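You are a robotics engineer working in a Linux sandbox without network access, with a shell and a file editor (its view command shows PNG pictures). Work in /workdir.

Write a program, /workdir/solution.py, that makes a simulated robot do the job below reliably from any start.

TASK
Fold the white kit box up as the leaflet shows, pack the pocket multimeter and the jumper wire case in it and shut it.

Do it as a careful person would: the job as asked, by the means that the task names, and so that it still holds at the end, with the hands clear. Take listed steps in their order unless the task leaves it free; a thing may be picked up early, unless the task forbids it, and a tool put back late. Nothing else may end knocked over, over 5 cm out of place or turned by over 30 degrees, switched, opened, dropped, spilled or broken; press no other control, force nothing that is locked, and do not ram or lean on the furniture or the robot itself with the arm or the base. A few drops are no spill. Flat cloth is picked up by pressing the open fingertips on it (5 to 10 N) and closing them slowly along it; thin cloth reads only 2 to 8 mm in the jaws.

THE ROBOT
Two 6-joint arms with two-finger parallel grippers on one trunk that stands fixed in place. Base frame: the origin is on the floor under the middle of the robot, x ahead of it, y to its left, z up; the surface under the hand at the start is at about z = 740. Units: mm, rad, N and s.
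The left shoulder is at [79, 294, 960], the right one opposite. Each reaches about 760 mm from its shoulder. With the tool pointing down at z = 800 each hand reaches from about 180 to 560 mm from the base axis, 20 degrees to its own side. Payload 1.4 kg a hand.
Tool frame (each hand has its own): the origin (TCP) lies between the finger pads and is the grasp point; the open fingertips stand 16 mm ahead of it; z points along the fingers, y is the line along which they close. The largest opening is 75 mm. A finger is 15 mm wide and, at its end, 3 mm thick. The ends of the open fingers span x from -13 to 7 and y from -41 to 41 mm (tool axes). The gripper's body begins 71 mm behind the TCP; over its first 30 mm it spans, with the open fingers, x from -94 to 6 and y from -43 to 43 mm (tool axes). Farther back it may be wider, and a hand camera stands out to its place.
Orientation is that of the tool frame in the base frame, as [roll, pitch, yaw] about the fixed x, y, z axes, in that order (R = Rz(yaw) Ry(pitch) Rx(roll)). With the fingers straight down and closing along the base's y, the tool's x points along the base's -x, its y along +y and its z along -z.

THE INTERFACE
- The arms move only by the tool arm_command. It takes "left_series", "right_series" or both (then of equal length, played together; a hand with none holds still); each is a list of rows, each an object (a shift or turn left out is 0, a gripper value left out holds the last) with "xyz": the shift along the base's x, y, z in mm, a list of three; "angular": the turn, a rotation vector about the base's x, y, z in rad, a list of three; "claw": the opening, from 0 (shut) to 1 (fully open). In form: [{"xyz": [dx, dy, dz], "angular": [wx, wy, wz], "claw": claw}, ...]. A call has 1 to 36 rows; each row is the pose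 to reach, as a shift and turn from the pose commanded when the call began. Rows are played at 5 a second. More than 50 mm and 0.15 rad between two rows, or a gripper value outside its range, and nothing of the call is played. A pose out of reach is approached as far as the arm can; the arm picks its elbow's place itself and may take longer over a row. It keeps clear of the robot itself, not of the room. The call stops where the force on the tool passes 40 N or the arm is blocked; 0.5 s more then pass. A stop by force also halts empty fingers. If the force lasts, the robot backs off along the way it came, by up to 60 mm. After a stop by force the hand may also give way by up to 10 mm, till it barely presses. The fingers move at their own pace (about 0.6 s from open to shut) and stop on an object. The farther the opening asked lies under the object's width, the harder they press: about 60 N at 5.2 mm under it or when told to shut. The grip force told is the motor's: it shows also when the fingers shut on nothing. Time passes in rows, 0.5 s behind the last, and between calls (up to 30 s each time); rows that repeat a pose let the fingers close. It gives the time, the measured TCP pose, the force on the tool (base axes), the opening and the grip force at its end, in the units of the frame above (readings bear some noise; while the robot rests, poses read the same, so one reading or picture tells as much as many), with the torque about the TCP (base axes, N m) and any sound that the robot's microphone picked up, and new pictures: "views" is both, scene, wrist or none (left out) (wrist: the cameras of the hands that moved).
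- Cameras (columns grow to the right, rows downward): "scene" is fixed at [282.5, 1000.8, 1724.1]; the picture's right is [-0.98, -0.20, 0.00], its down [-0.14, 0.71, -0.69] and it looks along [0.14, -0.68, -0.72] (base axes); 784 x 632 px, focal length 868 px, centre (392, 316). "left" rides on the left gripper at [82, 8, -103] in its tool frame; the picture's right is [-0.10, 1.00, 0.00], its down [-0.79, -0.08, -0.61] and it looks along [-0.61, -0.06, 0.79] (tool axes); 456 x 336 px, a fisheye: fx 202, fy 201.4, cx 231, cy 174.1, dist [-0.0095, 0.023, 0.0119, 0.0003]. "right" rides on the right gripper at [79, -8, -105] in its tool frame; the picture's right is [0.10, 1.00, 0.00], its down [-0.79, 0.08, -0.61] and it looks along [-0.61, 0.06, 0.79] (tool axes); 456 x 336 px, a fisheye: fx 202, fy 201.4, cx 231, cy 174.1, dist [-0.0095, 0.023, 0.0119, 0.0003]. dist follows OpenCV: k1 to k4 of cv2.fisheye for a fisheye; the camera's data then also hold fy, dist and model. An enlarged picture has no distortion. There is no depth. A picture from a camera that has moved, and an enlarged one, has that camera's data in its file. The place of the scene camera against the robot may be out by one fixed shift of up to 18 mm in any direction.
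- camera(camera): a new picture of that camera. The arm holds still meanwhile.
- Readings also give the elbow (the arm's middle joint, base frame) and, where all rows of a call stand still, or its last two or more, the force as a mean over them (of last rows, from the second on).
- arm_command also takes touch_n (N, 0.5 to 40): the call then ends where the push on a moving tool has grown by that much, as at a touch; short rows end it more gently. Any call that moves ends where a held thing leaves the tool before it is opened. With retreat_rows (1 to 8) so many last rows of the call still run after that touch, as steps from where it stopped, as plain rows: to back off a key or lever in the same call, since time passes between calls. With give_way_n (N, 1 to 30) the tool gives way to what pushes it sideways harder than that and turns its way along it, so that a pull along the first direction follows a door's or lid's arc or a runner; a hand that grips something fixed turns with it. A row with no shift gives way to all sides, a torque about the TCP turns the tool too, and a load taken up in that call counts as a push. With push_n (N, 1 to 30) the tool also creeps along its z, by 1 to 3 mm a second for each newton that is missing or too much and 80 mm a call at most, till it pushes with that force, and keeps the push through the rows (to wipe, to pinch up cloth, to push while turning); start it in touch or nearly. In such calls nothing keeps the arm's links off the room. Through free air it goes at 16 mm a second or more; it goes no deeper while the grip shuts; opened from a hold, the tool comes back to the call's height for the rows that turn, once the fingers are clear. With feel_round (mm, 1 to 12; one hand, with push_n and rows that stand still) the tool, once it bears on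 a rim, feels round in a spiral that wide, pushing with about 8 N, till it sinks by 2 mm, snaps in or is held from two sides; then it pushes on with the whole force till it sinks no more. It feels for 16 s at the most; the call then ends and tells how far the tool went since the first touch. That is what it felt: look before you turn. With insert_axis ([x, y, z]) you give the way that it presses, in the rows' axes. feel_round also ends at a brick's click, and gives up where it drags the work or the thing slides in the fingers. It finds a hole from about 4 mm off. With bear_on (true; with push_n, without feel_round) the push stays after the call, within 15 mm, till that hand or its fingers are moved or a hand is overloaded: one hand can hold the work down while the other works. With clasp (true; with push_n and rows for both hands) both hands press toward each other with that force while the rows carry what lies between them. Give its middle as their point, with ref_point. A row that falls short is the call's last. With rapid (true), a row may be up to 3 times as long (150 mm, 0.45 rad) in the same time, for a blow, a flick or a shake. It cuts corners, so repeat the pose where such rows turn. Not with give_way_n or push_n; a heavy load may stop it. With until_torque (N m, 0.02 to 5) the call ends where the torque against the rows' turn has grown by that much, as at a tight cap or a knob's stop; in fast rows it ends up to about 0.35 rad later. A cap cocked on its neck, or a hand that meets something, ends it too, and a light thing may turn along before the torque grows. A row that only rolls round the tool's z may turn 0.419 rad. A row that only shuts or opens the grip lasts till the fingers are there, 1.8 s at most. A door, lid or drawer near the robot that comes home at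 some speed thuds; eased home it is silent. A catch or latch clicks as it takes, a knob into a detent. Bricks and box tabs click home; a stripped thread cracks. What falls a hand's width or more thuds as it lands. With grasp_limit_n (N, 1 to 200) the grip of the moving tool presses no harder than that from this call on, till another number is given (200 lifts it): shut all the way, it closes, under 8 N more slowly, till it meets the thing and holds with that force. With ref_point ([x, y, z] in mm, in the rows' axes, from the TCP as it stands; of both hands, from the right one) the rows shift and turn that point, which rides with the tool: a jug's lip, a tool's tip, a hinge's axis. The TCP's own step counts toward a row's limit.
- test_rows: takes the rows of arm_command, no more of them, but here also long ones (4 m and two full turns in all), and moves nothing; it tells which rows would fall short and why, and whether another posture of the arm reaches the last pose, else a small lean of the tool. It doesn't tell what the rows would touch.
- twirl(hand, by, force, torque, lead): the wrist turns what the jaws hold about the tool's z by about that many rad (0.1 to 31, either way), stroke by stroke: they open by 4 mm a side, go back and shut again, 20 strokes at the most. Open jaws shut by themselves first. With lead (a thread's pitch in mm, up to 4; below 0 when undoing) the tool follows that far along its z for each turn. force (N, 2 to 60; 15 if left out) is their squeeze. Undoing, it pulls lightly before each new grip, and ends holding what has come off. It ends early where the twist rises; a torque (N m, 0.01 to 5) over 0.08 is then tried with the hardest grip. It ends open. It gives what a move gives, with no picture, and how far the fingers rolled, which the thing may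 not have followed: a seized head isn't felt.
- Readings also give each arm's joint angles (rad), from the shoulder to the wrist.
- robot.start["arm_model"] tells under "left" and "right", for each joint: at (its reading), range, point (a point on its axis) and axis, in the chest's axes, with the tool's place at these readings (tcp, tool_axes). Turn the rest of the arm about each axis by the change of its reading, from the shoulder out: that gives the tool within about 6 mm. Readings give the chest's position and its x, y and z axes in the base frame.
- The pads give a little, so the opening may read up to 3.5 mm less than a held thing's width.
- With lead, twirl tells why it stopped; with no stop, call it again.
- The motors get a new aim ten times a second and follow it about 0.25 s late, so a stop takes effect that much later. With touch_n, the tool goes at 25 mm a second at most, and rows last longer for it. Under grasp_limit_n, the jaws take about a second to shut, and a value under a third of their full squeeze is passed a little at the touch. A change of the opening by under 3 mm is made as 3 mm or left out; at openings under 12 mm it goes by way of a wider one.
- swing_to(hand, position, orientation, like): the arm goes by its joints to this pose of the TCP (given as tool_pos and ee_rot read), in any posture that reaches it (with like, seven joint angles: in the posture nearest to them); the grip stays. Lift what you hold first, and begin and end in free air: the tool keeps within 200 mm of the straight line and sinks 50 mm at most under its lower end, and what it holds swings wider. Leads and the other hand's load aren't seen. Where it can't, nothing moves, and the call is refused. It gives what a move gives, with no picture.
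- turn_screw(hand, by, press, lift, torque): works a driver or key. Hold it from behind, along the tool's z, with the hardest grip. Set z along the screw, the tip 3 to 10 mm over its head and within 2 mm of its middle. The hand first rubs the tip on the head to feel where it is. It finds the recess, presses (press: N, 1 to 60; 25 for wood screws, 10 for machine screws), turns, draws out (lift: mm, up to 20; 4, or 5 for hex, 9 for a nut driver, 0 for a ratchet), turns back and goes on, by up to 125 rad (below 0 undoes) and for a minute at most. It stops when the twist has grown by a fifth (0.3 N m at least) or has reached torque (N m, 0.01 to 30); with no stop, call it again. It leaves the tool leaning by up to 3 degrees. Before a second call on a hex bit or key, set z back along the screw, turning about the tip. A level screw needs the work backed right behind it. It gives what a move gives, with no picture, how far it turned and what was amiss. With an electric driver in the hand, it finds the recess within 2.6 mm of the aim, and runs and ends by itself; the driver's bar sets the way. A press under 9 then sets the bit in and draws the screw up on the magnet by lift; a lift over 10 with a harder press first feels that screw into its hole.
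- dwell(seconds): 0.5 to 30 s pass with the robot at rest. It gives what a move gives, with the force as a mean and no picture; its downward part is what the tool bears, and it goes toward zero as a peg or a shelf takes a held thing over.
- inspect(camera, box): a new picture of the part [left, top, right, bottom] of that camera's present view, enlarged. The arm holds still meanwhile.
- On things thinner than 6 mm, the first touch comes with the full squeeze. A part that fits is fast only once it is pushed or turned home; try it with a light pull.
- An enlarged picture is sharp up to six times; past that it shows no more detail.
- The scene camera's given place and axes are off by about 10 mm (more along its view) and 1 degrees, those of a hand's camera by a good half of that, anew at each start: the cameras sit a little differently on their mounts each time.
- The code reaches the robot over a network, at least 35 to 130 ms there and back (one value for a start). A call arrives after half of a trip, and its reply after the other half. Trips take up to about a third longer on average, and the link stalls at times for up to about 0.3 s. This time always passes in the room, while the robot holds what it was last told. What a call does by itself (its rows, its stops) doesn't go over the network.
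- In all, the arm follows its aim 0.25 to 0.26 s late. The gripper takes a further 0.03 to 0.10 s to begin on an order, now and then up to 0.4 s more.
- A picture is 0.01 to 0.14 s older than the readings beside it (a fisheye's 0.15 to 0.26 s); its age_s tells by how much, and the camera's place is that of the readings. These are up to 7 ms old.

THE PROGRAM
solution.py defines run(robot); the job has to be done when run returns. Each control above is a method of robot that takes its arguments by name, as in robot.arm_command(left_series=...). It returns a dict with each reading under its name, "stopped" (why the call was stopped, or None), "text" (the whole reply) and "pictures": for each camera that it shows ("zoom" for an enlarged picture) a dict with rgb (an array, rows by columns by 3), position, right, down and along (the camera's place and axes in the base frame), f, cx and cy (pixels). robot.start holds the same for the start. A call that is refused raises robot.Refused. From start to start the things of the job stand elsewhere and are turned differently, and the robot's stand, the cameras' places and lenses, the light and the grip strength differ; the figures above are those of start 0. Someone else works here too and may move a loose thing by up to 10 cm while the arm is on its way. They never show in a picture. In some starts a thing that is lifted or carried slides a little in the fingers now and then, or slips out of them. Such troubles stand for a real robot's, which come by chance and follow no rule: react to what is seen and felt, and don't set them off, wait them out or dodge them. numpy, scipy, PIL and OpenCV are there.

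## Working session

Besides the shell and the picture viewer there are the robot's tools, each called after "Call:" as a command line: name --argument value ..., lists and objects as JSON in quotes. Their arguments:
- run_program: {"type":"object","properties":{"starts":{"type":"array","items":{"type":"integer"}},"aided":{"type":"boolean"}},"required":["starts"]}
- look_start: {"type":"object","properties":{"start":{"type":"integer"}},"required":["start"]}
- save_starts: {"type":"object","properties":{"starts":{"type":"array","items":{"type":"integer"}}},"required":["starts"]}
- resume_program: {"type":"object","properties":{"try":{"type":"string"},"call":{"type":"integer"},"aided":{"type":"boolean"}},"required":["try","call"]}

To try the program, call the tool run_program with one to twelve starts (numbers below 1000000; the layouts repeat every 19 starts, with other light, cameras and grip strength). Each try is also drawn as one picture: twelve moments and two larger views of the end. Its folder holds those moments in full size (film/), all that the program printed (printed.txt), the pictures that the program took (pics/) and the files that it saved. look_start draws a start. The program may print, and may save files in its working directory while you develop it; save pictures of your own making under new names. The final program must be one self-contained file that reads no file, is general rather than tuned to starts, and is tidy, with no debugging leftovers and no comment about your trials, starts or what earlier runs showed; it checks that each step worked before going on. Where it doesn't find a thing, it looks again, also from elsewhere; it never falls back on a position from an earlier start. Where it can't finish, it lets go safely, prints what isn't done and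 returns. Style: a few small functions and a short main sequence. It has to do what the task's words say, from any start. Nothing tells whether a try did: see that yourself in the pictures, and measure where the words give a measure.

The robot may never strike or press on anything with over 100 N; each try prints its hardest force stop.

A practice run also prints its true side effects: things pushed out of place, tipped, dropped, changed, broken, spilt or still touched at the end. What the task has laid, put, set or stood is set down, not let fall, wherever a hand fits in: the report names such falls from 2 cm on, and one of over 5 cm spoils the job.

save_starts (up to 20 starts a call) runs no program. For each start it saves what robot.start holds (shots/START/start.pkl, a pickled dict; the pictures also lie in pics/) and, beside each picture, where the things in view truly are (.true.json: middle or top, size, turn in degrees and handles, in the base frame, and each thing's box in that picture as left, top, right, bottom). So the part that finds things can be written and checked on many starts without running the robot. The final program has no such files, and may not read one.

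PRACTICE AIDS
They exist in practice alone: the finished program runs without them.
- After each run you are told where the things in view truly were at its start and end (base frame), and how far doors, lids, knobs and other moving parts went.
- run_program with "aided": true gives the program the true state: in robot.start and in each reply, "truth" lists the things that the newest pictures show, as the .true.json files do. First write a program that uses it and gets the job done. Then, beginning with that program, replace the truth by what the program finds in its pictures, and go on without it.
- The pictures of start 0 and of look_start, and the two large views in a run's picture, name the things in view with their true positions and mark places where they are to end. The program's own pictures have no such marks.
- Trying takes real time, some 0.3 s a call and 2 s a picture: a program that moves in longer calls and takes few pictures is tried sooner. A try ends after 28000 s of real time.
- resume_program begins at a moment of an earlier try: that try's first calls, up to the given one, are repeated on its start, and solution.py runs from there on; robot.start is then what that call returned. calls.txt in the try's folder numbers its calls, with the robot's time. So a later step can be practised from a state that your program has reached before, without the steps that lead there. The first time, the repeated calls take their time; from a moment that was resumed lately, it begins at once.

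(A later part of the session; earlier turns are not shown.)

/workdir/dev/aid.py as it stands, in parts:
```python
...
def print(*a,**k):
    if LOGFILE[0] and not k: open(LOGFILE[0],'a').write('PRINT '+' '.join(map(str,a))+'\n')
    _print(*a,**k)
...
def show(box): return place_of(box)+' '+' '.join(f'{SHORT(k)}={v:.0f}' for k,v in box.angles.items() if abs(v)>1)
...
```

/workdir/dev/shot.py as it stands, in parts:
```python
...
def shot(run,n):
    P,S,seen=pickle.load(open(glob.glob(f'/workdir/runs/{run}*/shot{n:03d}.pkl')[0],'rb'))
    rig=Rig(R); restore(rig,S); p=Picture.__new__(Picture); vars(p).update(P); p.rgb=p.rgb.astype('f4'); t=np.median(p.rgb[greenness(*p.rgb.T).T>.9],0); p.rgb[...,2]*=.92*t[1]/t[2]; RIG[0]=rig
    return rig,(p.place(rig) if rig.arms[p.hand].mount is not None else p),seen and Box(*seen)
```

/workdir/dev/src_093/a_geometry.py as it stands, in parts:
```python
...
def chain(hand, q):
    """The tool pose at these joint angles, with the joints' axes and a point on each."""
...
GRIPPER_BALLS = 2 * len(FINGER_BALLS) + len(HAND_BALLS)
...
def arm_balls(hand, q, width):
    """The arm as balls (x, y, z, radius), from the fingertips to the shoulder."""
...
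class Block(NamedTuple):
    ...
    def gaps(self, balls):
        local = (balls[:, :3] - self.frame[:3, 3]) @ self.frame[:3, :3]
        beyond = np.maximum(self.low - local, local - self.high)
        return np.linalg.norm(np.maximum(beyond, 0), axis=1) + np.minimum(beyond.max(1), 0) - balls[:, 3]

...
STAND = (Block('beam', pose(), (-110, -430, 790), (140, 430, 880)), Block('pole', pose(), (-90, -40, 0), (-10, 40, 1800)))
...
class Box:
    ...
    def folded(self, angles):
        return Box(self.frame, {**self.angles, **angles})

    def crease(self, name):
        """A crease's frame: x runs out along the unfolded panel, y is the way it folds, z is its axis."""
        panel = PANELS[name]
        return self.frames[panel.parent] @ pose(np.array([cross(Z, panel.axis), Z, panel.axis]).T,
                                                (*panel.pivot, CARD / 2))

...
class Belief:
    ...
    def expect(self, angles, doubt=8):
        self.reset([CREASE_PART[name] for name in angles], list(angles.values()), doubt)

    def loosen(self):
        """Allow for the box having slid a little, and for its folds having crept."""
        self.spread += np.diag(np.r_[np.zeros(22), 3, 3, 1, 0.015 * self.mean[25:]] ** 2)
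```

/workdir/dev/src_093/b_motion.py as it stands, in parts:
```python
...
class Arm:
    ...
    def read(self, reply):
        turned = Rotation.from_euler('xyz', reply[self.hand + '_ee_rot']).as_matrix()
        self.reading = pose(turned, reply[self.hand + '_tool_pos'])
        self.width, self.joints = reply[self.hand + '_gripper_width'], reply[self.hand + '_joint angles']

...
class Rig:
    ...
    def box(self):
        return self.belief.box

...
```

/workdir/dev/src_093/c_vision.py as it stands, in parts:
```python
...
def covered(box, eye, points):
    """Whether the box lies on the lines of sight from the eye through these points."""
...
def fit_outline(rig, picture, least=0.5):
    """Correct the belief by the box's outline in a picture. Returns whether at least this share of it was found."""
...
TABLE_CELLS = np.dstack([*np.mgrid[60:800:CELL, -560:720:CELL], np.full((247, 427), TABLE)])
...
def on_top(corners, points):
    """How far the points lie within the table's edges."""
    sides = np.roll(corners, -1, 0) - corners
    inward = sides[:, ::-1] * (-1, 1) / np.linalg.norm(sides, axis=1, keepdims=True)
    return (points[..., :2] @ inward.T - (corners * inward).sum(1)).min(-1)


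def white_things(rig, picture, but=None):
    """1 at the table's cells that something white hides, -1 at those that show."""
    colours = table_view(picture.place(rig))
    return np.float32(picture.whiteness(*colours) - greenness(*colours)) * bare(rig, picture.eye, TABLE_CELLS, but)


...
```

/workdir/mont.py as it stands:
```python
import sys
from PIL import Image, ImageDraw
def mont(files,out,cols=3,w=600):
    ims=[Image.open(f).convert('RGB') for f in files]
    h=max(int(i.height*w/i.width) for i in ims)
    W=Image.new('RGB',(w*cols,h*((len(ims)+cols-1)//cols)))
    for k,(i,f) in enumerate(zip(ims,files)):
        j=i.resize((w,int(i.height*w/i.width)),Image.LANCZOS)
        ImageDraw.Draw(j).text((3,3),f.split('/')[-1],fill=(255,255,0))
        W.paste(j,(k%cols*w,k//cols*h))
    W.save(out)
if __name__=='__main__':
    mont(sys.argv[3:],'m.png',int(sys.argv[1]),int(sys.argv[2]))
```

```bash
cd /workdir && cat src/c_vision.py
```

```text
# ---------------------------------------------------------------- seeing

class Picture:
    """What a hand's fisheye camera shows. Its frame is where the camera is taken to be."""

    def __init__(self, rig, hand):
        rig.wait(0.5)
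        data = rig.robot.camera(camera=hand)['pictures'][hand]
        self.hand, self.readings = hand, {h: (arm.reading, arm.width) for h, arm in rig.arms.items()}
        self.rgb = cv2.GaussianBlur(data['rgb'].astype('f4'), (0, 0), 0.6)
        _, self.table_level, blue = np.median(np.vstack([self.rgb[greenness(*self.rgb.T).T > 0.9], (62, 90, 83)]), 0)
        self.rgb[..., 2] *= 0.92 * self.table_level / blue
        self.focal, self.centre = np.array([data['f'], data['fy']]), np.array([data['cx'], data['cy']]) - 0.5
        self.distortion = np.r_[data['dist'][::-1], 1]
        axes = Rotation.from_matrix(np.array([data['right'], data['down'], data['along']]).T).as_matrix()
        self.frame = pose(axes, data['position'])
        self.mount = inverse(rig.arms[hand].reading) @ self.frame
        self.errors = None  # of its arm in this posture, once they are known

    def place(self, rig, errors=None):
        """Work out where the camera was, and what of the arms stood in its view."""
        balls, errors = [], self.errors if errors is None else errors
        for hand, (reading, width) in self.readings.items():
            T = true_pose(hand, reading, errors if hand == self.hand and errors is not None else rig.belief.errors(hand))
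            balls.append(arm_balls(hand, joints_for(hand, T), width))
            if hand == self.hand:
                self.frame = T @ rig.arms[hand].mount
                balls[-1] = balls[-1][:GRIPPER_BALLS - 4]
        self.eye, self.balls = self.frame[:3, 3], np.vstack(balls) + (0, 0, 0, 3)
        return self

    def pixels(self, points, frame=None):
        local = apply(inverse(self.frame if frame is None else frame), points)
        radius = np.hypot(local[..., :1], local[..., 1:2]) + 1e-9
        angle = np.minimum(np.arctan2(radius, local[..., 2:]), 1.5)
        return self.centre + self.focal * local[..., :2] / radius * angle * np.polyval(self.distortion, angle ** 2)

    def within(self, pixels):
        return (np.abs(pixels - (228, 168)) < (226, 166)).all(-1) & (np.linalg.norm(pixels - self.centre, axis=-1) < 222)

    def shows(self, points):
        far, centres = np.linalg.norm(points - self.eye, axis=-1, keepdims=True), self.balls[:, :3] - self.eye
        depth = (points - self.eye) / far @ centres.T
        hidden = ((centres ** 2).sum(1) - depth ** 2 < self.balls[:, 3] ** 2) & (depth > 0) & (depth < far)
        return self.within(self.pixels(points)) & ~hidden.any(-1)

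    def colours(self, pixels):
        """Red, green and blue at these pixels."""
        return np.moveaxis(cv2.remap(self.rgb, pixels.astype('f4'), None, cv2.INTER_LINEAR), -1, 0) * self.within(pixels)

    def whiteness(self, red, green, blue):
        return (1 - greenness(red, green, blue)) * (red > 0.6 * self.table_level)


def greenness(red, green, blue):
    """1 on the table, 0 on anything grey, white or blue."""
    return np.clip(((green - red) / (green + red + 1) - 0.03) / 0.08, 0, 1) * (blue < 1.15 * green)


FINGER_MARKS = np.array([(4.5, -39.4, 13.9), (6.5, -61.0, -63.0), (4.5, 39.4, 13.9), (2.8, 62.5, -69.6)])  # left hand


def mounting(pictures):
    """How a camera sits on its hand, from where the open fingers' tips and outer corners show.

    The fingers are what stays dark in all the pictures."""
    first = pictures[0]
    light = np.max([p.rgb[..., 1] + 3 * np.maximum(p.rgb[..., 1] - p.rgb[..., 0], 0) for p in pictures], 0)
    light = cv2.resize(light, None, fx=4, fy=4)
    finger, around = np.percentile(light[560:1200, 320:1520], (15, 75))
    parts = cv2.connectedComponents(np.uint8(light < 0.6 * finger + 0.4 * around))[1]
    dark = (np.argwhere(parts[:1160] == parts[-1, 920])[:, ::-1] - 1.5) / 4
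    marks = FINGER_MARKS if first.hand == 'left' else FINGER_MARKS[[2, 3, 0, 1]] * (1, -1, 1)
    seen = []
    for side, way in ((-1, (0, -1)), (-1, (-1, 0)), (1, (0, -1)), (1, (1, 0))):
        half = dark[side * (dark[:, 0] - first.centre[0]) > 0]
        seen.append(half[half @ way > (half @ way).max() - 1.5].mean(0))

    def mount(x):
        return first.mount @ pose(rotation(0.008 * x[:3]), 7 * x[3:])

    fit = least_squares(lambda x: np.r_[(first.pixels(marks, mount(x)) - seen).ravel() / 0.4, x], np.zeros(6))
    debug(' mount', first.hand, fit.cost, fit.x)
    return mount(fit.x) if fit.cost < 25 else None


def drawn_blank():
    """The flat blank at two cells a mm: each cell holds the number of its panel, from 1, or 0."""
    sheet = np.zeros((1100, 700), np.uint8)
    for number, panel in enumerate(PANELS.values(), 1):
        cv2.fillPoly(sheet, [np.int32((panel.outline + SHEET_CORNER) * 32)], number, shift=4)
    return sheet


def blank_edges(spacing=5):
    """Points along the panels' outlines, on both faces: the panel's number, the point, the way along and the way out."""
    edges = []
    for number, panel in enumerate(PANELS.values()):
        sense = np.sign(cv2.contourArea(np.float32(panel.outline), True))
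        for a, b in zip(np.array(panel.outline), np.roll(panel.outline, -1, 0)):
            length, along = np.linalg.norm(b - a), np.r_[unit(b - a), 0]
            for distance in np.arange((length / 2 - 2) % spacing + 2, length - 2, spacing):
                edges += [(number, np.r_[a, z] + distance * along, along, sense * cross(along, Z)) for z in (0, CARD)]
    return map(np.array, zip(*edges))


SHEET_CORNER = np.array([175, 210])
SHEET = drawn_blank()
EDGE_PANELS, EDGE_POINTS, EDGE_WAYS, EDGE_NORMALS = blank_edges()


def covered(box, eye, points):
    """Whether the box lies on the lines of sight from the eye through these points."""
    hit = np.zeros(points.shape[:-1], bool)
    for number, frame in enumerate(box.frames.values(), 1):
        start, ways = apply(inverse(frame), eye), (points - eye) @ frame[:3, :3]
        for height in (0, CARD / 2, CARD):
            far = (height - start[2]) / (ways[..., 2] + 1e-9)
            cells = 2 * (start[:2] + far[..., None] * ways[..., :2] + SHEET_CORNER) + 0.5
            cells = np.clip(cells, 0, (699, 1099)).astype(int)
            hit |= (SHEET[cells[..., 1], cells[..., 0]] == number) & (far > 0)
    return hit


def edge_points(box, edges=slice(None), beside=0):
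    frames = np.array(list(box.frames.values()))[EDGE_PANELS[edges]]
    return np.einsum('nij,nj->ni', frames[:, :3, :3], (EDGE_POINTS + beside)[edges]) + frames[:, :3, 3]


def bare(rig, eye, points, but=None):
    """Whether the lines of sight through these points go on to the table, past the things on it."""
    if rig.table is None:
        return np.ones(points.shape[:-1], bool)
    ground = eye + (points - eye) * (eye[2] - TABLE) / np.maximum(eye[2] - points[..., 2:], 1)
    hidden = [block.grown(6).covers(eye, ground) for name, block in rig.things.items() if name != but]
    return (on_top(rig.table, ground) > 6) & ~np.any(hidden, 0)


def outline(rig, box, picture):
    """The edge points where the box stands out against the table, with their pixels and the outward normals there."""
    points, eye = edge_points(box), picture.eye
    faces = (EDGE_POINTS - CARD / 2) * Z
    ways, *sides = (edge_points(box, beside=v) - points for v in (EDGE_WAYS, EDGE_NORMALS, faces))
    outward = np.cross(points - eye, ways)
    square = np.linalg.norm(outward, axis=1) > 0.3 * np.linalg.norm(points - eye, axis=1)
    signs = [np.sign((side * outward).sum(1)) for side in sides]
    outward *= (signs[0] / np.linalg.norm(outward, axis=1))[:, None]
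    edges = np.flatnonzero(square & (signs[0] == signs[1]))
    around = points[edges] + np.array([0.7, 2.5, 4])[:, None, None] * outward[edges]
    edges = edges[~covered(box, eye, around).any(0) & picture.shows(around[1]) & bare(rig, eye, around[1])]
    pixels = picture.pixels(points[edges])
    normals = (picture.pixels((points + ways)[edges]) - pixels) @ [[0, -1], [1, 0]]
    normals *= np.sign(((picture.pixels((points + outward)[edges]) - pixels) * normals).sum(1, keepdims=True))
    return edges, pixels, normals / np.linalg.norm(normals, axis=1, keepdims=True)


def card_edges(picture, pixels, normals, reach):
    """How far out along each normal the card gives way to the table, in pixels, and whether it does within reach.

    The card's cut edge is dark, so the change is looked for in hue rather than in brightness."""
    places = np.arange(-reach.max() - 9, reach.max() + 4, 0.5)
    red, green, blue = picture.colours(pixels[:, None] + places[:, None] * normals[:, None])
    white, table = np.float32(picture.whiteness(red, green, blue)), np.float32(greenness(red, green, blue))
    hue = green - red * np.median(np.r_[green[white > 0.9] / red[white > 0.9], 1])
    white, table = cv2.blur(white, (16, 1)), cv2.blur(table, (4, 1))
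    likely = (np.roll(white, 8, 1) > 0.3) & (np.roll(table, 3, 1) < 0.5) & (np.roll(table, -4, 1) > 0.7)
    likely &= np.abs(places) <= reach[:, None]
    rise = np.roll(hue, -2, 1) - np.roll(hue, 2, 1)
    rows, best = np.arange(len(rise)), np.argmax(rise * likely / (1 + (places / reach[:, None]) ** 2), 1)
    before, peak, after = (np.roll(rise, -k, 1)[rows, best] for k in (-1, 0, 1))
    fine = np.clip((before - after) / np.minimum(before - 2 * peak + after, -1e-6) / 4, -0.5, 0.5)
    return places[best] + fine, likely[rows, best] & (peak > 4)


def fit_outline(rig, picture, least=0.5):
    """Correct the belief by the box's outline in a picture. Returns whether at least this share of it was found."""
    belief, hand = rig.belief, picture.hand
    prior = np.r_[belief.mean, np.zeros(6)]
    spread = block_diag(belief.spread, np.diag(JOINT_SLACK ** 2))
    nudges = np.diag(np.sqrt(np.diag(spread)) / 1000)

    def scene(x):
        errors = x[ARM_PART[hand]] + np.r_[x[-6:], np.zeros(5)]
        return believed_box(x), true_pose(hand, picture.readings[hand][0], errors) @ rig.arms[hand].mount, errors

    x = prior
    for doubt in (3, 3, 2, 1, 0.5, 0.2, 0, 0):
        box, _, errors = scene(x)
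        edges, pixels, normals = outline(rig, box, picture.place(rig, errors))
        if len(edges) < 20:
            return False
        slopes = np.array([((picture.pixels(edge_points(box, edges), frame) - pixels) * normals).sum(1) / nudge.sum()
                           for nudge in nudges for box, frame, _ in [scene(x + nudge)]]).T
        reach = np.clip(doubt * np.sqrt((slopes @ spread * slopes).sum(1)), 2.5, 36)
        offsets, found = card_edges(picture, pixels, normals, reach)
        change = np.zeros(len(x))
        for scale in (2, 1, 0.5, 0.25, 0.2):
            weighted = slopes.T * found / (1 + ((offsets - slopes @ change) / (scale * reach)) ** 2)
            certainty = np.linalg.inv(spread) + weighted @ slopes
            change = np.linalg.solve(certainty, weighted @ offsets + np.linalg.solve(spread, prior - x))
        x = x + change
    fitting = found & (np.abs(offsets - slopes @ change) < 1)
    surprise = np.sqrt((x - prior) @ np.linalg.solve(spread, x - prior))
    debug_fit(picture, pixels, fitting, surprise, offsets - slopes @ change)
    if fitting.mean() < least or surprise > 8:
        return False
    belief.update(x[:-6], np.linalg.inv(certainty)[:-6, :-6])
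    picture.errors = scene(x)[2]
    return True


CELL = 3
TABLE_CELLS = np.dstack([*np.mgrid[60:800:CELL, -560:720:CELL], np.full((247, 427), TABLE)])


def table_view(picture):
    """The colours at the table's cells; black where the picture does not show them."""
    shown = cv2.resize(np.uint8(picture.shows(TABLE_CELLS[::4, ::4])), TABLE_CELLS.shape[1::-1]) > 0
    return picture.colours(picture.pixels(TABLE_CELLS)) * shown


def search(pictures, evidence, covers, guess, yaws, size, rim=4):
    """Where on the table a thing's outline matches the evidence best, as x, y and yaw, and how well, up to 1.

    The evidence is 1 for the thing and -1 for the table; covers(frame, eye, points) tells what the thing hides."""
    reach = np.arange(-(size // CELL), size // CELL + 1) * CELL
    points = np.dstack([*np.meshgrid(reach + guess[0], reach + guess[1], indexing='ij'), np.full(2 * reach.shape, TABLE)])
    ring, best = np.ones((2 * rim + 1,) * 2, np.uint8), (-1, None)
    evidence = [cv2.medianBlur(signs, 5) for signs in evidence]
    for yaw in yaws:
        masks = [np.float32(covers(on_table(*guess[:2], yaw), picture.eye, points)) for picture in pictures]
        match = 1
        for border in (cv2.erode, cv2.dilate):
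            patterns = [mask - border(mask, ring) for mask in masks]
            score, seen = (sum(cv2.filter2D(kind(a), -1, kind(b), borderType=cv2.BORDER_CONSTANT)
                               for a, b in zip(evidence, patterns)) for kind in (np.positive, np.abs))
            match = match * np.maximum(score / (seen + np.abs(patterns).sum((1, 2)).max() / 2), 0)
        cell = np.unravel_index(match.argmax(), match.shape)
        best = max(best, (match[cell] ** 0.5, (*TABLE_CELLS[cell][:2], yaw)))
    return best[1], best[0]


def table_outline(pictures):
    """The corners of as much of the table top as has been seen."""
    green = np.uint8(sum(greenness(*table_view(picture)) > 0.9 for picture in pictures) > 0)
    parts, sizes = cv2.connectedComponentsWithStats(cv2.morphologyEx(green, cv2.MORPH_OPEN, np.ones((4, 4))))[1:3]
    return cv2.convexHull(np.float32(TABLE_CELLS[(parts > 0) & (sizes[parts, cv2.CC_STAT_AREA] > 400), :2]))[:, 0]


def on_top(corners, points):
    """How far the points lie within the table's edges."""
    sides = np.roll(corners, -1, 0) - corners
    inward = sides[:, ::-1] * (-1, 1) / np.linalg.norm(sides, axis=1, keepdims=True)
    return (points[..., :2] @ inward.T - (corners * inward).sum(1)).min(-1)


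def white_things(rig, picture, but=None):
    """1 at the table's cells that something white hides, -1 at those that show."""
    colours = table_view(picture.place(rig))
    return np.float32(picture.whiteness(*colours) - greenness(*colours)) * bare(rig, picture.eye, TABLE_CELLS, but)


def find_box(rig, picture, turns):
    """Search a picture for the box, as far as it is believed to be folded, and fit its outline."""
    evidence, angles, before = [white_things(rig, picture)], rig.box.angles, (rig.belief.mean, rig.belief.spread)
    place = rig.belief.mean[PLACE_PART]
    for yaws, rim in ((turns, 7), (np.arange(-3, 4, 2), 4)):
        place, match = search([picture], evidence, lambda frame, eye, points: covered(Box(frame, angles), eye, points),
                              place, place[2] + yaws, 340, rim)
    debug(' box', np.array(place), str(round(match, 2)))
    rig.belief.reset(PLACE_PART, place, (12, 12, 4))
    if match > 0.15 and fit_outline(rig, picture):
        return True
    rig.belief.update(*before)
    return False


def gauge(rig, picture, name):
    """The angle at which a panel hides just what it does of the table. Where several do, the expected one."""
    evidence, expected = white_things(rig, picture), rig.box.angles[name]
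    near = (evidence != 0) & (np.linalg.norm(TABLE_CELLS - rig.box.crease(name)[:3, 3], axis=-1) < 260)
    return max([expected, *range(-18, 121, 6)], key=lambda angle: evidence[near] @ covered(
        rig.box.folded({name: angle}), picture.eye, TABLE_CELLS[near]) - 20 * (angle != expected) - abs(angle - expected) / 5)


def leaflet_at(frame, thickness=150):
    return Block('leaflet', frame @ turn(Y, 27), (0, -210, 0), (thickness, 210, 297))


def find_leaflet(rig, pictures):
    evidence = [white_things(rig, p) * ~covered(rig.box, p.eye, TABLE_CELLS) for p in pictures]
    place = 620, 150, 0
    for turns in (range(-40, 41, 5), range(-6, 7, 2), range(-2, 3)):
        place, match = search(pictures, evidence, lambda frame, eye, points: leaflet_at(frame, 3).covers(eye, points),
                              place, place[2] + np.array(turns), 300)
    debug(' leaflet', np.array(place), round(match, 2))
    if match > 0.3:
        rig.things['leaflet'] = leaflet_at(on_table(*place))
    return match > 0.3


ITEM_SIZES = {'jumper wire case': (50, 115, 18), 'pocket multimeter': (54, 108, 16)}


def item_at(name, frame):
    width, length, height = ITEM_SIZES[name]
    return Block(name, frame, (-width / 2, -length / 2, 0), (width / 2, length / 2, height))


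def find_item(rig, name, pictures):
    """Search the table for an item by its outline. The case has a thin blue rim, which blurs into the table's green."""
    evidence, is_case = [], name == 'jumper wire case'
    for picture in pictures:
        red, green, blue = table_view(picture.place(rig))
        bluish = cv2.blur(np.float32((blue > 1.15 * green) & (blue > 1.35 * red)), (35 if is_case else 21,) * 2) > 0.01
        shown = (green > 0) & bare(rig, picture.eye, TABLE_CELLS, name) & ~covered(rig.box, picture.eye, TABLE_CELLS)
        evidence.append(np.float32(1 - 2 * greenness(red, green, blue)) * shown * (bluish == is_case))

    def covers(frame, eye, points):
        return item_at(name, frame).grown(-2 * is_case).covers(eye, points)

    last = rig.things[name].frame if name in rig.things else on_table(450, -200, 0)
    place = *last[:2, 3], heading(last)
    for turns in (range(-90, 90, 10), range(-8, 9, 2), range(-2, 3)):
        place, match = search(pictures, evidence, covers, place, place[2] + np.array(turns), 110, rim=3)
    debug(' item', name, np.array(place), str(round(match, 2)))
    if match > 0.44:
        rig.things[name] = item_at(name, on_table(*place))
    return match > 0.44


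FACE_CELL = 1.5


def plan_view(picture, frame, size):
    """The pattern that a picture shows in a frame's plane, so far to each side of its origin."""
    x, y = (np.arange(-(half // FACE_CELL), half // FACE_CELL + 1) * FACE_CELL for half in size)
    points = apply(frame, np.dstack(np.meshgrid(x, y, 0, indexing='ij')))
    shades = np.log(np.dstack(picture.colours(picture.pixels(points))) + 20).astype('f4')
    shades += 3 * (shades - shades.mean(-1, keepdims=True))
    return shades - cv2.GaussianBlur(shades, (0, 0), 5)


def face_of(item, picture):
    return plan_view(picture, item.frame @ shift(0, 0, item.high[2]), np.subtract(item.high[:2], 2))


def recognise(item, face, picture, frames, reach):
    """The item in the one of the frames, shifted by up to reach, in which its top looks most like the face; or None."""
    best, found = 0.62, None
    for frame in frames:
        view = plan_view(picture, frame @ shift(0, 0, item.high[2]), np.add(item.high[:2], reach - 2))
        scores = cv2.matchTemplate(view, face, cv2.TM_CCOEFF_NORMED)
        if scores.max() > best:
            offset = (np.unravel_index(scores.argmax(), scores.shape) - np.array(scores.shape) // 2) * FACE_CELL
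            best, found = scores.max(), item._replace(frame=frame @ shift(*offset, 0))
    debug(' recognise', item.name, round(100 * best), found and describe(found.frame))
    return found


def spot(rig, name, picture):
    """Find an item in a picture: in the box by its face, or on the table by its outline."""
    frames = [rig.box.frame @ shift(0, 0, CARD) @ turn(Z, yaw) for yaw in range(0, 360, 4)]
    found = name in rig.faces and recognise(rig.things[name], rig.faces[name], picture.place(rig), frames, 90)
    if found:
        rig.things[name] = found
    return bool(found) or find_item(rig, name, [picture])


def gone(rig, name, picture):
    """Whether a picture shows the table where an item should be."""
    item = rig.things[name]
    points = apply(item.frame, np.mgrid[-0.7:0.7:5j, -0.85:0.85:9j, 1:2].reshape(3, -1).T * item.high)
    return (greenness(*picture.colours(picture.pixels(points)[None])) * picture.shows(points)).mean() > 0.3


SURVEY_VIEWS = (  # the hand, its place and its pointing
    ('left', (330, 330, 960), (0, 0, 0)), ('left', (370, 100, 970), (180, 20, 180)), ('left', (330, -20, 950), (0, 0, 0)),
    ('left', (330, 120, 900), (0, 0, -90)), ('left', (330, 200, 880), (0, 0, 70)),
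    ('right', (330, 50, 880), (0, 0, -30)), ('right', (330, 0, 900), (0, 0, 90)), ('right', (330, -50, 950), (0, 0, 0)),
    ('right', (420, -220, 980), (180, 25, 180)), ('right', (330, -300, 960), (0, 0, 0)))


def survey(rig):
    """Learn how the cameras and the arms stand, and where the blank, the table, the leaflet and the items are."""
    for offset in ((0, 0, 0), (-30, 45, 20), (-30, -45, 20)):
        pictures, rig.table = [], None
        rig.belief.reset(PLACE_PART, (380, 100, 0), 100)
        for hand, place, way in SURVEY_VIEWS:
            rig.park(other(hand))
            rig.travel(hand, Step(pose(pointing(*way), np.add(place, offset)), WIDEST))
            pictures.append(Picture(rig, hand))
        for hand, arm in rig.arms.items():
            arm.mount = mounting([picture for picture in pictures if picture.hand == hand])
        if any(arm.mount is None for arm in rig.arms.values()):
            continue
        if not any(find_box(rig, picture, np.arange(-48, 49, 6)) for picture in pictures):
            continue
        for picture in pictures:
            fit_outline(rig, picture)
        rig.table = table_outline([picture.place(rig) for picture in pictures[:3] + pictures[-3:]])
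        if find_leaflet(rig, pictures[:3]):
            break
    else:
        raise Failed('the box or the leaflet is not to be seen')
    for name in [name for name in ITEM_SIZES if not find_item(rig, name, pictures[-3:])]:
        seek(rig, name)


def vantage(rig, hand, target, distance):
    """Bring a hand's camera to where it sees the target past the fingers, and take a picture."""
    options = []
    for azimuth, tilt, share in itertools.product((90, 125, 160, 55), (0, 15, 30), (1, 0.8)):
        axes = pointing(heading(rig.box.frame) + SIDE[hand] * azimuth, tilt, 180)
        sight = np.array([80, 0, -104]) + distance * share * np.array([-0.21, 0, 0.98])
        options.append((abs(azimuth - 90) / 10 + tilt / 5 + 20 * (1 - share), Step(pose(axes, target - axes @ sight), WIDEST)))
    room = rig.alone if rig.idle(other(hand)) else rig.clearance
    rig.travel(hand, best_of('look', options, lambda step: room(hand, [step], working=False)))
    return Picture(rig, hand)


def overview(rig, names=()):
    """Look at the box from above, find it anew and read the angles of the named creases. Returns the picture."""
    middle = 0.7 * np.mean([np.mean(PANELS[name].outline, 0)[1] for name in names] or [60])
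    for hand in (rig.worker, other(rig.worker)):
        try:
            picture = vantage(rig, hand, apply(rig.box.frame, (0, middle, 0)), 330)
        except NoRoom:
            continue
        rig.belief.loosen()
        if fit_outline(rig, picture, 0.75) or find_box(rig, picture, np.arange(-30, 31, 6)):
            rig.belief.expect({name: gauge(rig, picture, name) for name in names}, 5)
            if fit_outline(rig, picture):
                return picture
        rig.park(hand)
    raise Failed('the box is not to be seen')


def look(rig, hand):
    """Correct the belief, and this hand's aim, by a picture from where the hand stands."""
    picture = Picture(rig, hand)
    rig.belief.loosen()
    if not fit_outline(rig, picture, 0.35):
        raise Failed('the box is not where it was')
    rig.arms[hand].errors = picture.errors
    debug_look(rig, picture)
    for name in ITEM_SIZES:
        if gone(rig, name, picture):
            rig.astray.add(name)
            raise Failed(f'the {name} is not where it was')


def seek(rig, name):
    """Look for an item where it was last, and then in the box and over the rest of the table."""
    known = [rig.things[name].frame[:3, 3], rig.box.frame[:3, 3]] if name in rig.things else []
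    for target in known + [(x, y, TABLE) for x, y in ((420, -250), (540, -200), (300, -300), (400, -100), (480, -350))]:
        with contextlib.suppress(NoRoom):
            if spot(rig, name, vantage(rig, 'right', target, 300)):
                return rig.astray.discard(name)
    raise Failed(f'the {name} is not to be seen')
```

```bash
cd /workdir && python mont.py 2 1600 runs/093_start22/fit035.jpg runs/093_start22/fit036.jpg runs/093_start22/fit037.jpg runs/093_start22/fit039.jpg
```

```text
(no output)
```

View /workdir/m.png

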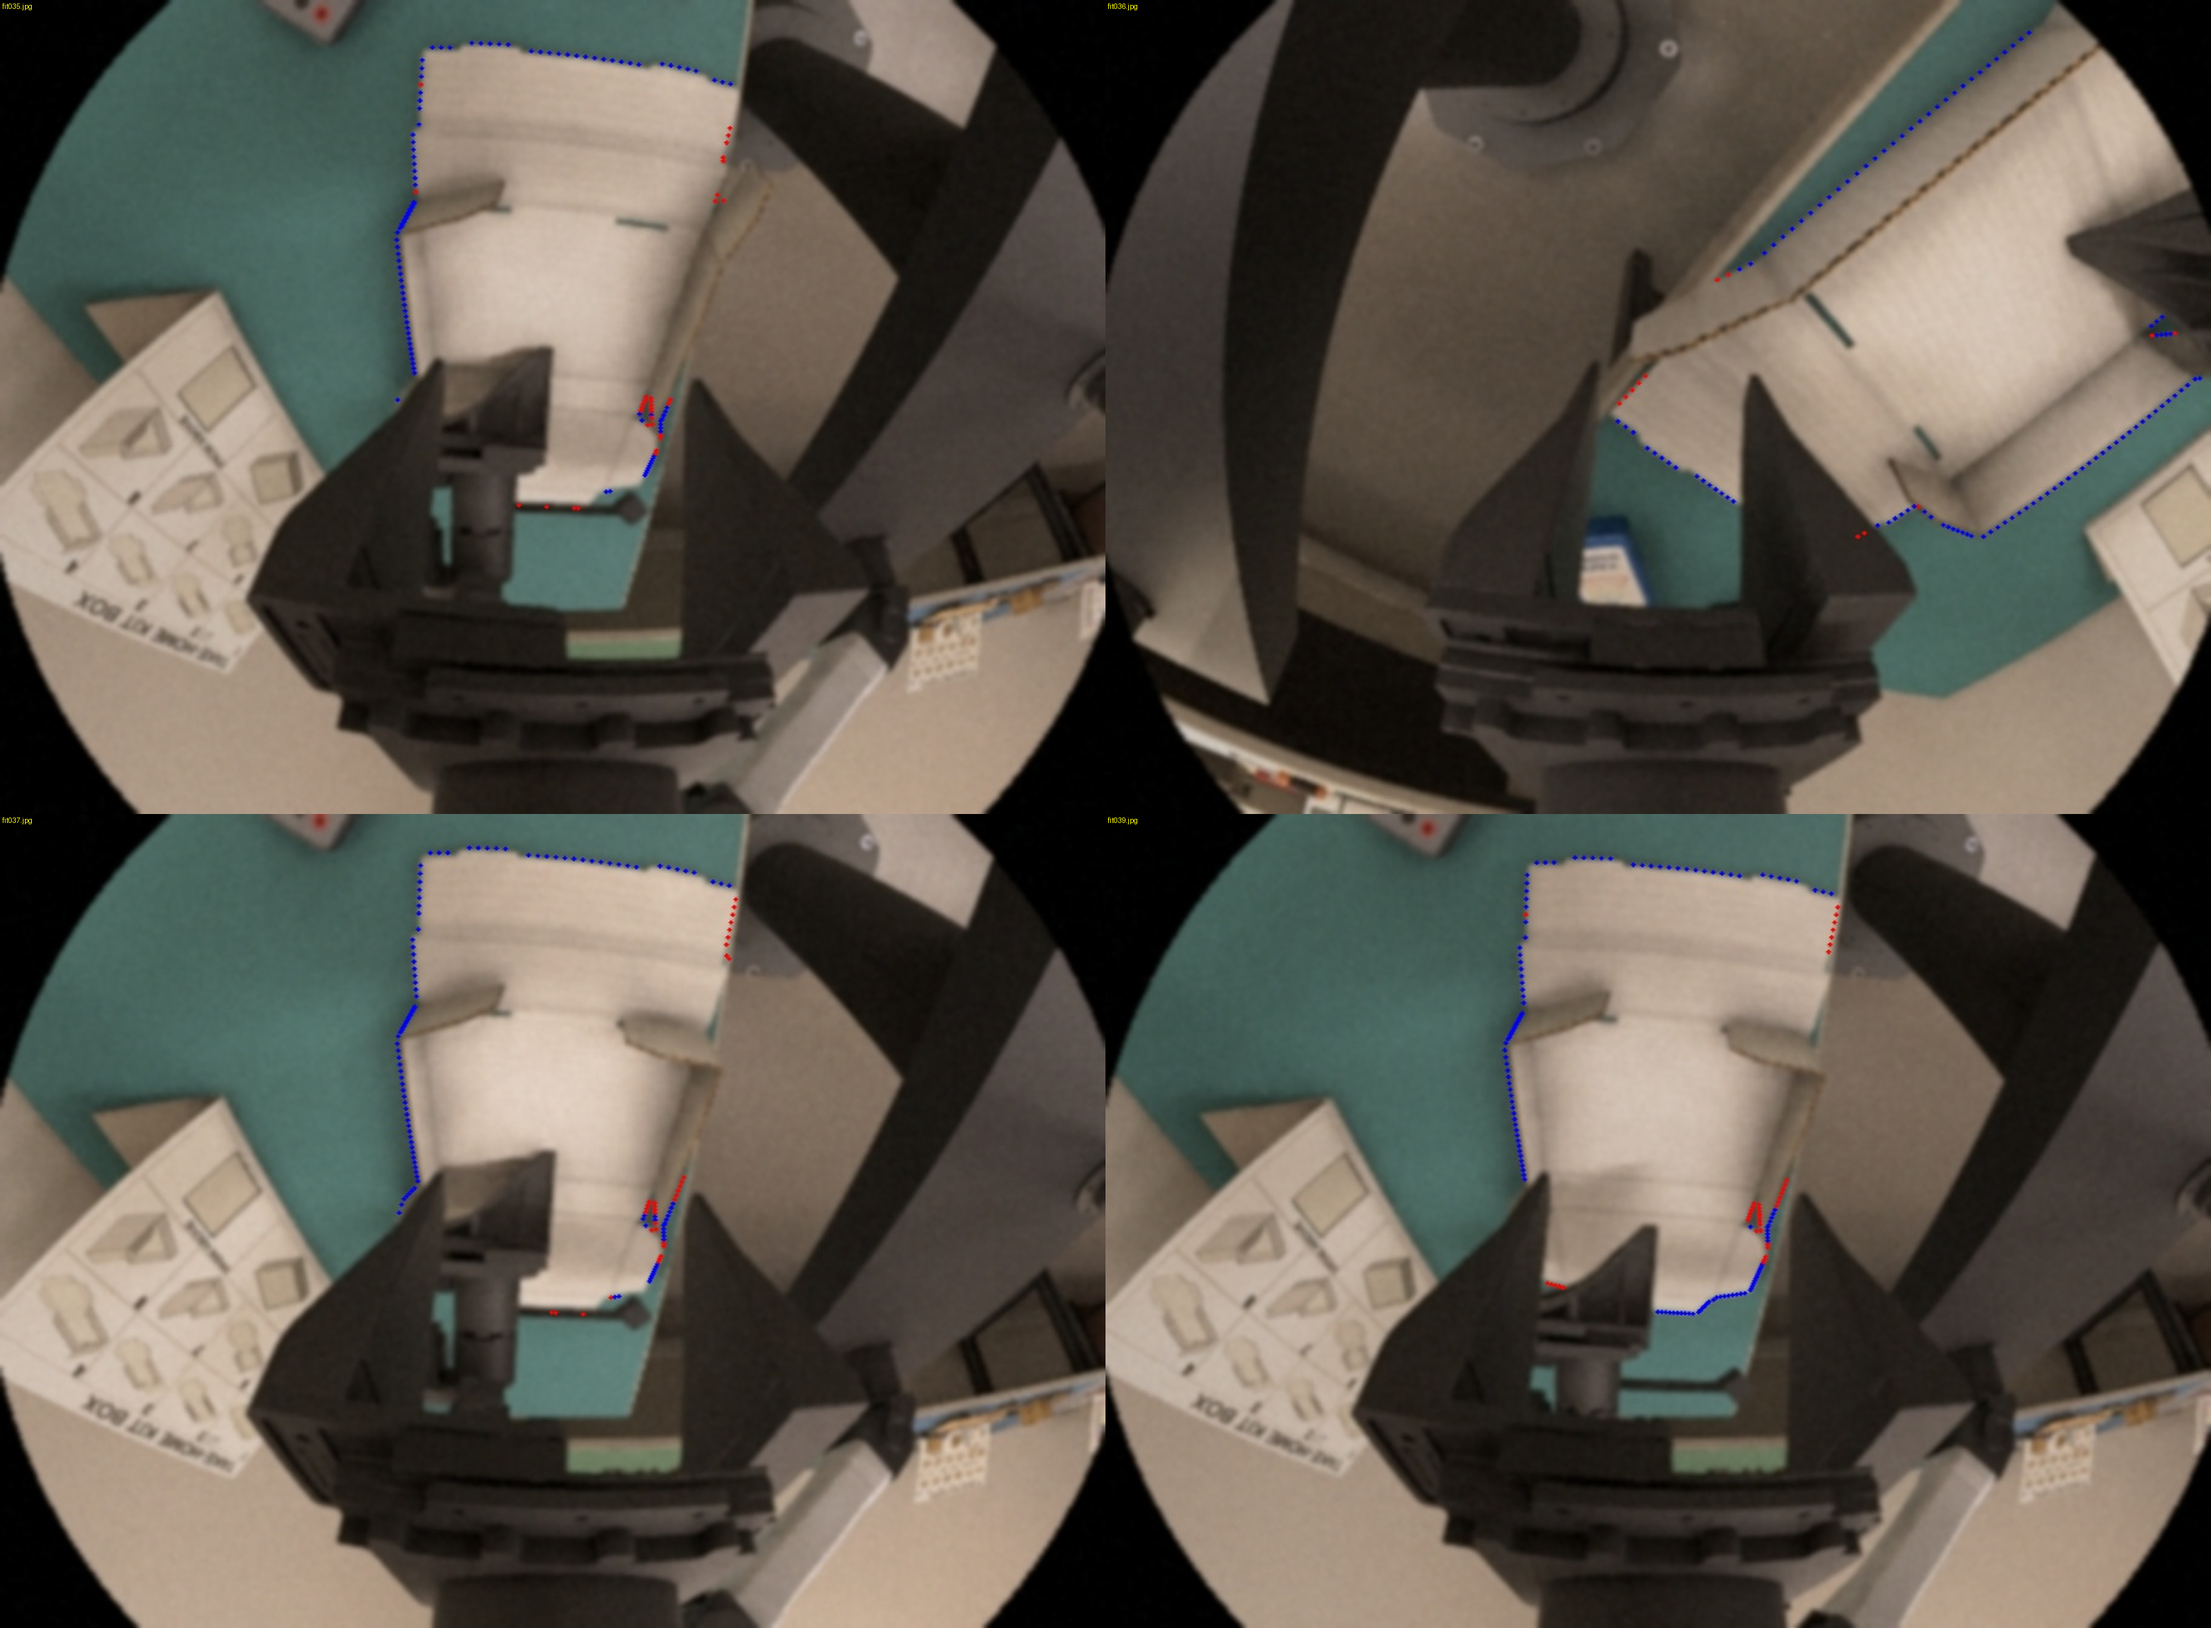

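```bash
cd /workdir && for s in 28 34; do grep -n "held up" -B9 -A3 runs/093_start$s/log.txt | cut -c1-200; echo; done; grep -l "52  35  96  79\|55  32 100" runs/09[13]_*/log.txt; python - <<'E'
exec(open('/workdir/dev/aid.py').read())
for hand,q in (('right',[68,58,78,45,88,-25]),('right',[67,55,86,41,87,-24]),('right',[68,54,76,47,90,-25]),('right',[48,34,121,15,104,41]),('left',[54,23,116,6,92,-47])):
    q=np.radians(q); b=arm_balls(hand,q,75); T=chain(hand,q)[0]
    print(hand,T[:3,3],T[:3,0].round(2).tolist())
    for blk in STAND:
        g=blk.gaps(b); k=np.argsort(g)[:4]; print('  ',blk.name,[(int(i)-GRIPPER_BALLS,b[i].round().tolist(),round(g[i])) for i in k])
E
```

```text
212- plan look z[-0.0,-0.0,-1.0]x[0.05,1.0,-0.0] 25.0 strain
213-[1568.8] #62 bend_flap lid flap 161/164s1 165/166s1 > lfp=75 378,55,-3.4 | d2,-3,-0.0 rbe=86 fw=90 wt=77 iw=102 lfp=127
214- plan raise the lid left lid wing left -60 -30 1 6.0 joints
215- plan hold the box z[0.03,0.57,-0.82]x[-0.85,-0.42,-0.33] 15.0 right side
216- look 63 212/227s1 377,55,-3.4 rs=91 ls=91 rfe=89 lfe=89 rbe=76 lbe=84 fw=95 wt=78 iw=100 rlw=85 llw=86 lfp=75 | d3,-4,-0.0 rbe=86 lbe=87 fw=90
217-STOP 1593.7  ['; short by 6.0 mm and 0.035 rad)'] 25/25 q [ 55  32 100  74 114 -40] dq [ 1  3 -4  3  1  2] gap 9 F [0 1 0]
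218-STOP 1604.0  ['; short by 6.0 mm and 0.035 rad)'] 6/6 q [ 55  32 100  74 114 -40] dq [ 2  3 -4  3  1  2] gap 11 F [ 0  2 -2]
219-STOP 1607.1  ['; short by 6.0 mm and 0.052 rad)'] 9/9 q [ 55  32 100  75 114 -40] dq [ 2  3 -3  3  1  2] gap 10 F [ 0  2 -2]
220-STOP 1610.3  ['; short by 6.0 mm and 0.052 rad)'] 9/9 q [ 55  32 100  75 114 -40] dq [ 1  3 -4  3  1  2] gap 9 F [-2  5 -2]
221:PRINT Trying again, as the left hand is held up.
222- plan look z[-0.0,-0.0,-1.0]x[0.06,1.0,-0.0] 25.0 strain
223- box [384.   46.    3.6] 0.34
224-[1621.0] #64 raise_lid back wall 124/169s2 126/169s2 170/173s1 > fw=92 bw=20 379,48,-2.8 | d0,-3,-0.1 rbe=87 lbe=87 bw=17 l=5

260- plan look z[-0.0,-0.0,-1.0]x[0.01,1.0,-0.0] 25.0 strain
261-[1681.2] #60 bend_flap lid flap 182/186s1 183/187s0 > lfp=75 381,54,-0.8 | d5,0,0.4 lfe=90 rbe=86 lbe=87 fw=89 wt=89 iw=90 lfp=127
262- plan raise the lid left lid wing left -60 -30 1 25.0 strain
263- plan hold the box z[-0.28,0.5,-0.82]x[-0.49,-0.81,-0.33] 16.7 inner wall
264- look 61 189/200s2 379,55,-1.0 rs=91 ls=92 rfe=89 lfe=86 rbe=75 lbe=76 fw=94 wt=82 iw=99 rlw=84 llw=86 lfp=76 | d7,-0,0.6 lfe=90 rbe=86 lbe=87 fw=89 wt=89 iw=90
265-STOP 1707.2  ['; short by 8.0 mm and 0.052 rad)'] 25/25 q [ 52  35  96  79 116 -29] dq [ 2  4 -4  3  1  2] gap 10 F [0 2 0]
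266-STOP 1717.7  ['; short by 7.0 mm and 0.052 rad)'] 6/6 q [ 52  35  96  79 116 -29] dq [ 2  3 -4  4  1  2] gap 11 F [-1  2 -2]
267-STOP 1720.8  ['; short by 8.0 mm and 0.052 rad)'] 9/9 q [ 52  35  96  79 116 -29] dq [ 2  3 -4  4  1  2] gap 12 F [-1  3 -2]
268-STOP 1724.0  ['; short by 7.0 mm and 0.052 rad)'] 9/9 q [ 52  35  96  79 116 -29] dq [ 2  3 -4  3  1  2] gap 11 F [-1  3 -1]
269:PRINT Trying again, as the left hand is held up.
270- plan look z[-0.0,-0.0,-1.0]x[0.02,1.0,-0.0] 25.0 joints
271- box [381.  40.   4.] 0.36
272-[1732.9] #62 raise_lid back wall 102/178s5 141/189s2 191/191s1 > lfe=80 fw=91 bw=20 381,43,-0.4 | d5,0,0.3 lfe=90 rbe=88 lbe=87 wt=89 iw=90 bw=17 l=5

runs/093_start28/log.txt
runs/093_start34/log.txt
right [226.6  77.8 725.5] [0.05, -1.0, 0.0]
   beam [(-30, [176.0, 160.0, 785.0, 11.0], 25), (-28, [177.0, 140.0, 785.0, 11.0], 26), (-26, [178.0, 120.0, 785.0, 11.0], 27), (-24, [179.0, 100.0, 785.0, 11.0], 28)]
   pole [(4, [151.0, -74.0, 1100.0, 50.0], 115), (10, [135.0, -115.0, 1072.0, 38.0], 125), (11, [118.0, -157.0, 1044.0, 38.0], 135), (9, [167.0, -34.0, 1073.0, 36.0], 141)]
right [220.2  53.5 719.6] [0.02, -1.0, 0.01]
   beam [(-30, [174.0, 138.0, 780.0, 11.0], 25), (-28, [174.0, 118.0, 780.0, 11.0], 25), (-26, [175.0, 98.0, 780.0, 11.0], 25), (-24, [175.0, 78.0, 780.0, 11.0], 25)]
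   pole [(4, [152.0, -83.0, 1111.0, 50.0], 118), (10, [135.0, -122.0, 1081.0, 38.0], 129), (11, [119.0, -162.0, 1051.0, 38.0], 139), (9, [168.0, -46.0, 1081.0, 36.0], 142)]
right [239.3  93.6 761.8] [0.05, -1.0, -0.05]
   beam [(-30, [185.0, 173.0, 823.0, 11.0], 34), (-28, [186.0, 153.0, 822.0, 11.0], 35), (-26, [187.0, 133.0, 821.0, 11.0], 36), (-24, [188.0, 113.0, 820.0, 11.0], 37)]
   pole [(4, [148.0, -83.0, 1115.0, 50.0], 113), (10, [131.0, -123.0, 1084.0, 38.0], 126), (11, [115.0, -163.0, 1053.0, 38.0], 137), (9, [164.0, -41.0, 1093.0, 36.0], 138)]
right [292.6 -59.3 737.8] [-0.95, -0.11, -0.29]
   beam [(-4, [171.0, -65.0, 821.0, 20.0], 11), (-1, [211.0, -60.0, 833.0, 10.0], 61), (-2, [235.0, -58.0, 841.0, 10.0], 85), (-3, [259.0, -55.0, 848.0, 10.0], 109)]
   pole [(-4, [171.0, -65.0, 821.0, 20.0], 163), (4, [172.0, -175.0, 1179.0, 50.0], 177), (10, [152.0, -197.0, 1135.0, 38.0], 188), (11, [133.0, -219.0, 1091.0, 38.0], 191)]
left [350.4 -34.5 844.4] [0.25, 0.89, -0.37]
   beam [(-29, [264.0, -81.0, 902.0, 11.0], 115), (-27, [269.0, -63.0, 895.0, 11.0], 119), (-25, [274.0, -45.0, 887.0, 11.0], 124), (-20, [269.0, -72.0, 926.0, 10.0], 127)]
   pole [(4, [132.0, 200.0, 1203.0, 50.0], 164), (9, [157.0, 167.0, 1174.0, 36.0], 174), (8, [176.0, 140.0, 1151.0, 36.0], 175), (10, [120.0, 217.0, 1154.0, 38.0], 182)]
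```

```bash
cd /workdir && cat dev/shot.py dev/fake.py | head -90; grep -E "leaflet|survey" runs/093_start33/log.txt | head -5 | cut -c1-200; for d in runs/093_*; do echo $d $(grep -h " leaflet \[" $d/log.txt | tail -1) $(grep -h "carried [0-9]" $d/log.txt | sed 's/.*> //; s/[a-z]*=[-0-9]* //g; s/|.*//' | tr '\n' ';'); done
```

```text
exec(open('/workdir/dev/aid.py').read())
START=pickle.load(open('/workdir/shots/15/start.pkl','rb'))
class R: start=START
def shot(run,n):
    P,S,seen=pickle.load(open(glob.glob(f'/workdir/runs/{run}*/shot{n:03d}.pkl')[0],'rb'))
    rig=Rig(R); restore(rig,S); p=Picture.__new__(Picture); vars(p).update(P); p.rgb=p.rgb.astype('f4'); t=np.median(p.rgb[greenness(*p.rgb.T).T>.9],0); p.rgb[...,2]*=.92*t[1]/t[2]; RIG[0]=rig
    return rig,(p.place(rig) if rig.arms[p.hand].mount is not None else p),seen and Box(*seen)
# offline stand-in for the robot: follows commands exactly, takes no pictures
exec(open('/workdir/dev/aid.py').read())
START=pickle.load(open('/workdir/shots/15/start.pkl','rb'))
class Fake:
    Refused=KeyError
    def __init__(s): s.start=START; s.r={**START,'text':'time'}; s.rows=0; s.calls=0; s.limit=0; s.item=2
    def arm_command(s,**k):
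        s.calls+=1; s.limit=k.get('grasp_limit_n',s.limit)
        for h in HANDS:
            if h+'_series' in k:
                r=k[h+'_series'][-1]; s.rows+=len(k[h+'_series'])
                s.r[h+'_tool_pos']=np.array(s.r[h+'_tool_pos'])+r['xyz']
                s.r[h+'_ee_rot']=(Rotation.from_rotvec(r['angular'])*Rotation.from_euler('xyz',s.r[h+'_ee_rot'])).as_euler('xyz')
                s.r[h+'_gripper_width']=max({16:45,30:52}.get(s.limit,6.3),r['claw']*75)
        return {**s.r,'text':'heard: click' if s.r['left_gripper_width']==22 else 'time'}
    def dwell(s,**k): return s.r
PEEK[0]=False
def debug_reply(rig,reply): rig.reply=reply
def look(rig,hand): pass
def Picture(rig,hand): pass
def find_item(*a): return True
def spot(*a): return True
def gone(*a): return False
def face_of(*a): return None
def slid(*a): return np.eye(4)
class Picture:
    def __init__(s,*a): pass
def overview(rig,names=()): vantage(rig,rig.worker,apply(rig.box.frame,(0,0.7*np.mean([np.mean(PANELS[n].outline,0)[1] for n in names] or [60]),0)),330)
def fake_rig(x,y,yaw):
    rig=Rig(Fake()); RIG[0]=rig; rig.belief.reset(PLACE_PART,(x,y,yaw),1); rig.table=np.array([(100,-500),(800,-500),(800,700),(100,700)],float); rig.park('left'); rig.park('right'); return rig
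LEAF={0:(613,254,-13,190,-392),1:(564,104,10,153,-494),2:(560,256,-6,149,-401),3:(694,226,-3,292,-296),4:(705,202,-5,288,-449),5:(603,153,-5,192,-494),6:(554,190,6,152,-398),7:(552,194,-4,153,-443),8:(607,160,-3,148,-407),9:(692,136,7,236,-443),15:(635,175,11,200,-430)}
def layout(n):
    T={t['name']:t for t in json.load(open(f'/workdir/shots/{n}/pics/000_scene.true.json'))['things']}; P=lambda k:(*T[k]['centre'][:2],T[k]['yaw'])
    rig=fake_rig(*P('white kit box')); x,y,a,near,end=LEAF[n]
    rig.things={'leaflet':leaflet_at(on_table(x,y,a)),**{k:item_at(k,on_table(*P(k))) for k in ITEM_SIZES}}
    rig.table=np.array([(near,end),(800,end),(800,700),(near,700)],float); return rig
 leaflet [513. 244.  -6.] 0.6
[51.0] #10 survey 197/213s3 197/212s1 125/135s2 142/153s2 127/146s1 142/186s2 123/126s2 133/158s1 177/186s2 72/79s1 131/143s1 > 319,160,22.2 | d4,1,0.3 
 plan move the box right side left 0 0 -1 22.6 leaflet
runs/093_start19 leaflet [612. 256. -13.] 0.7 381,59,-1.5 ;
runs/093_start20 leaflet [561. 109. 11.] 0.7 374,52,1.9 ;377,52,-2.0 ;
runs/093_start21 leaflet [561. 262. -5.] 0.7 381,61,-2.4 ;
runs/093_start22 leaflet [690. 226. -3.] 0.6 402,61,-7.7 ;403,58,-7.1 ;403,57,-7.7 ;
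runs/093_start23 leaflet [699. 208. -4.] 0.5 397,56,-4.7 ;392,56,-4.8 ;390,53,-6.1 ;
runs/093_start25 leaflet [552. 199. 6.] 0.7 381,59,-2.2 ;383,57,-1.8 ;
runs/093_start28 leaflet [684. 136. 6.] 0.6 381,52,-2.7 ;380,54,-2.3 ;
runs/093_start31 leaflet [621. 67. 3.] 0.6 395,51,-1.6 ;384,56,-1.3 ;
runs/093_start33 leaflet [513. 244. -6.] 0.6 362,58,4.4 ;
runs/093_start34 leaflet [639. 157. 11.] 0.6 384,58,-1.0 ;
runs/093_start35 leaflet [567. 145. -12.] 0.7 380,52,-2.3 ;
runs/093_start36 leaflet [543. 232. 6.] 0.6 381,57,0.2 ;
```

```bash
cd /workdir && cat > /tmp/g.py <<'E'
exec(open('/workdir/dev/shot.py').read())
rig,p,seen=shot('093_start22',37)
print(rig.table.round().tolist())
rig.belief.expect({'left front ear':88},3); rig.belief.loosen()
print(fit_outline(rig,p,0.5),show(rig.box))
ev=white_things(rig,p); name='left front ear'
for margin in (0,12,18,25):
    near=(ev!=0)&(np.linalg.norm(TABLE_CELLS-rig.box.crease(name)[:3,3],axis=-1)<260)&(on_top(rig.table,TABLE_CELLS)>margin)
    s=np.array([ev[near]@covered(rig.box.folded({name:a}),p.eye,TABLE_CELLS[near]) for a in range(-18,121,6)]); print(margin,(s-s[18]).round())
im=np.uint8((ev+1)*127); cv2.imwrite('/workdir/m.png',cv2.resize(im,None,fx=3,fy=3,interpolation=0))
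E
python /tmp/g.py
```

```text
[[798.0, 718.0], [303.0, 718.0], [300.0, 697.0], [288.0, 409.0], [273.0, -128.0], [273.0, -137.0], [291.0, -287.0], [294.0, -290.0], [396.0, -302.0], [405.0, -302.0], [798.0, -290.0]]
True 400,54,-8.5 rs=90 ls=89 rfe=73 lfe=88 rbe=-38 lbe=-16
0 [16. 21. 31. 41. 40. 35. 22. 14.  6.  1.  0.  0.  0.  0.  0.  0.  0.  0.  0. -1. -1. -1. -1. -1.]
12 [ 0.  0.  2.  3.  3.  3.  3.  2.  0. -1.  0.  0.  0.  0.  0.  0.  0.  0.  0. -1. -1. -1. -1. -1.]
18 [0. 0. 0. 0. 0. 0. 0. 0. 0. 0. 0. 0. 0. 0. 0. 0. 0. 0. 0. 0. 0. 0. 0. 0.]
25 [0. 0. 0. 0. 0. 0. 0. 0. 0. 0. 0. 0. 0. 0. 0. 0. 0. 0. 0. 0. 0. 0. 0. 0.]
```

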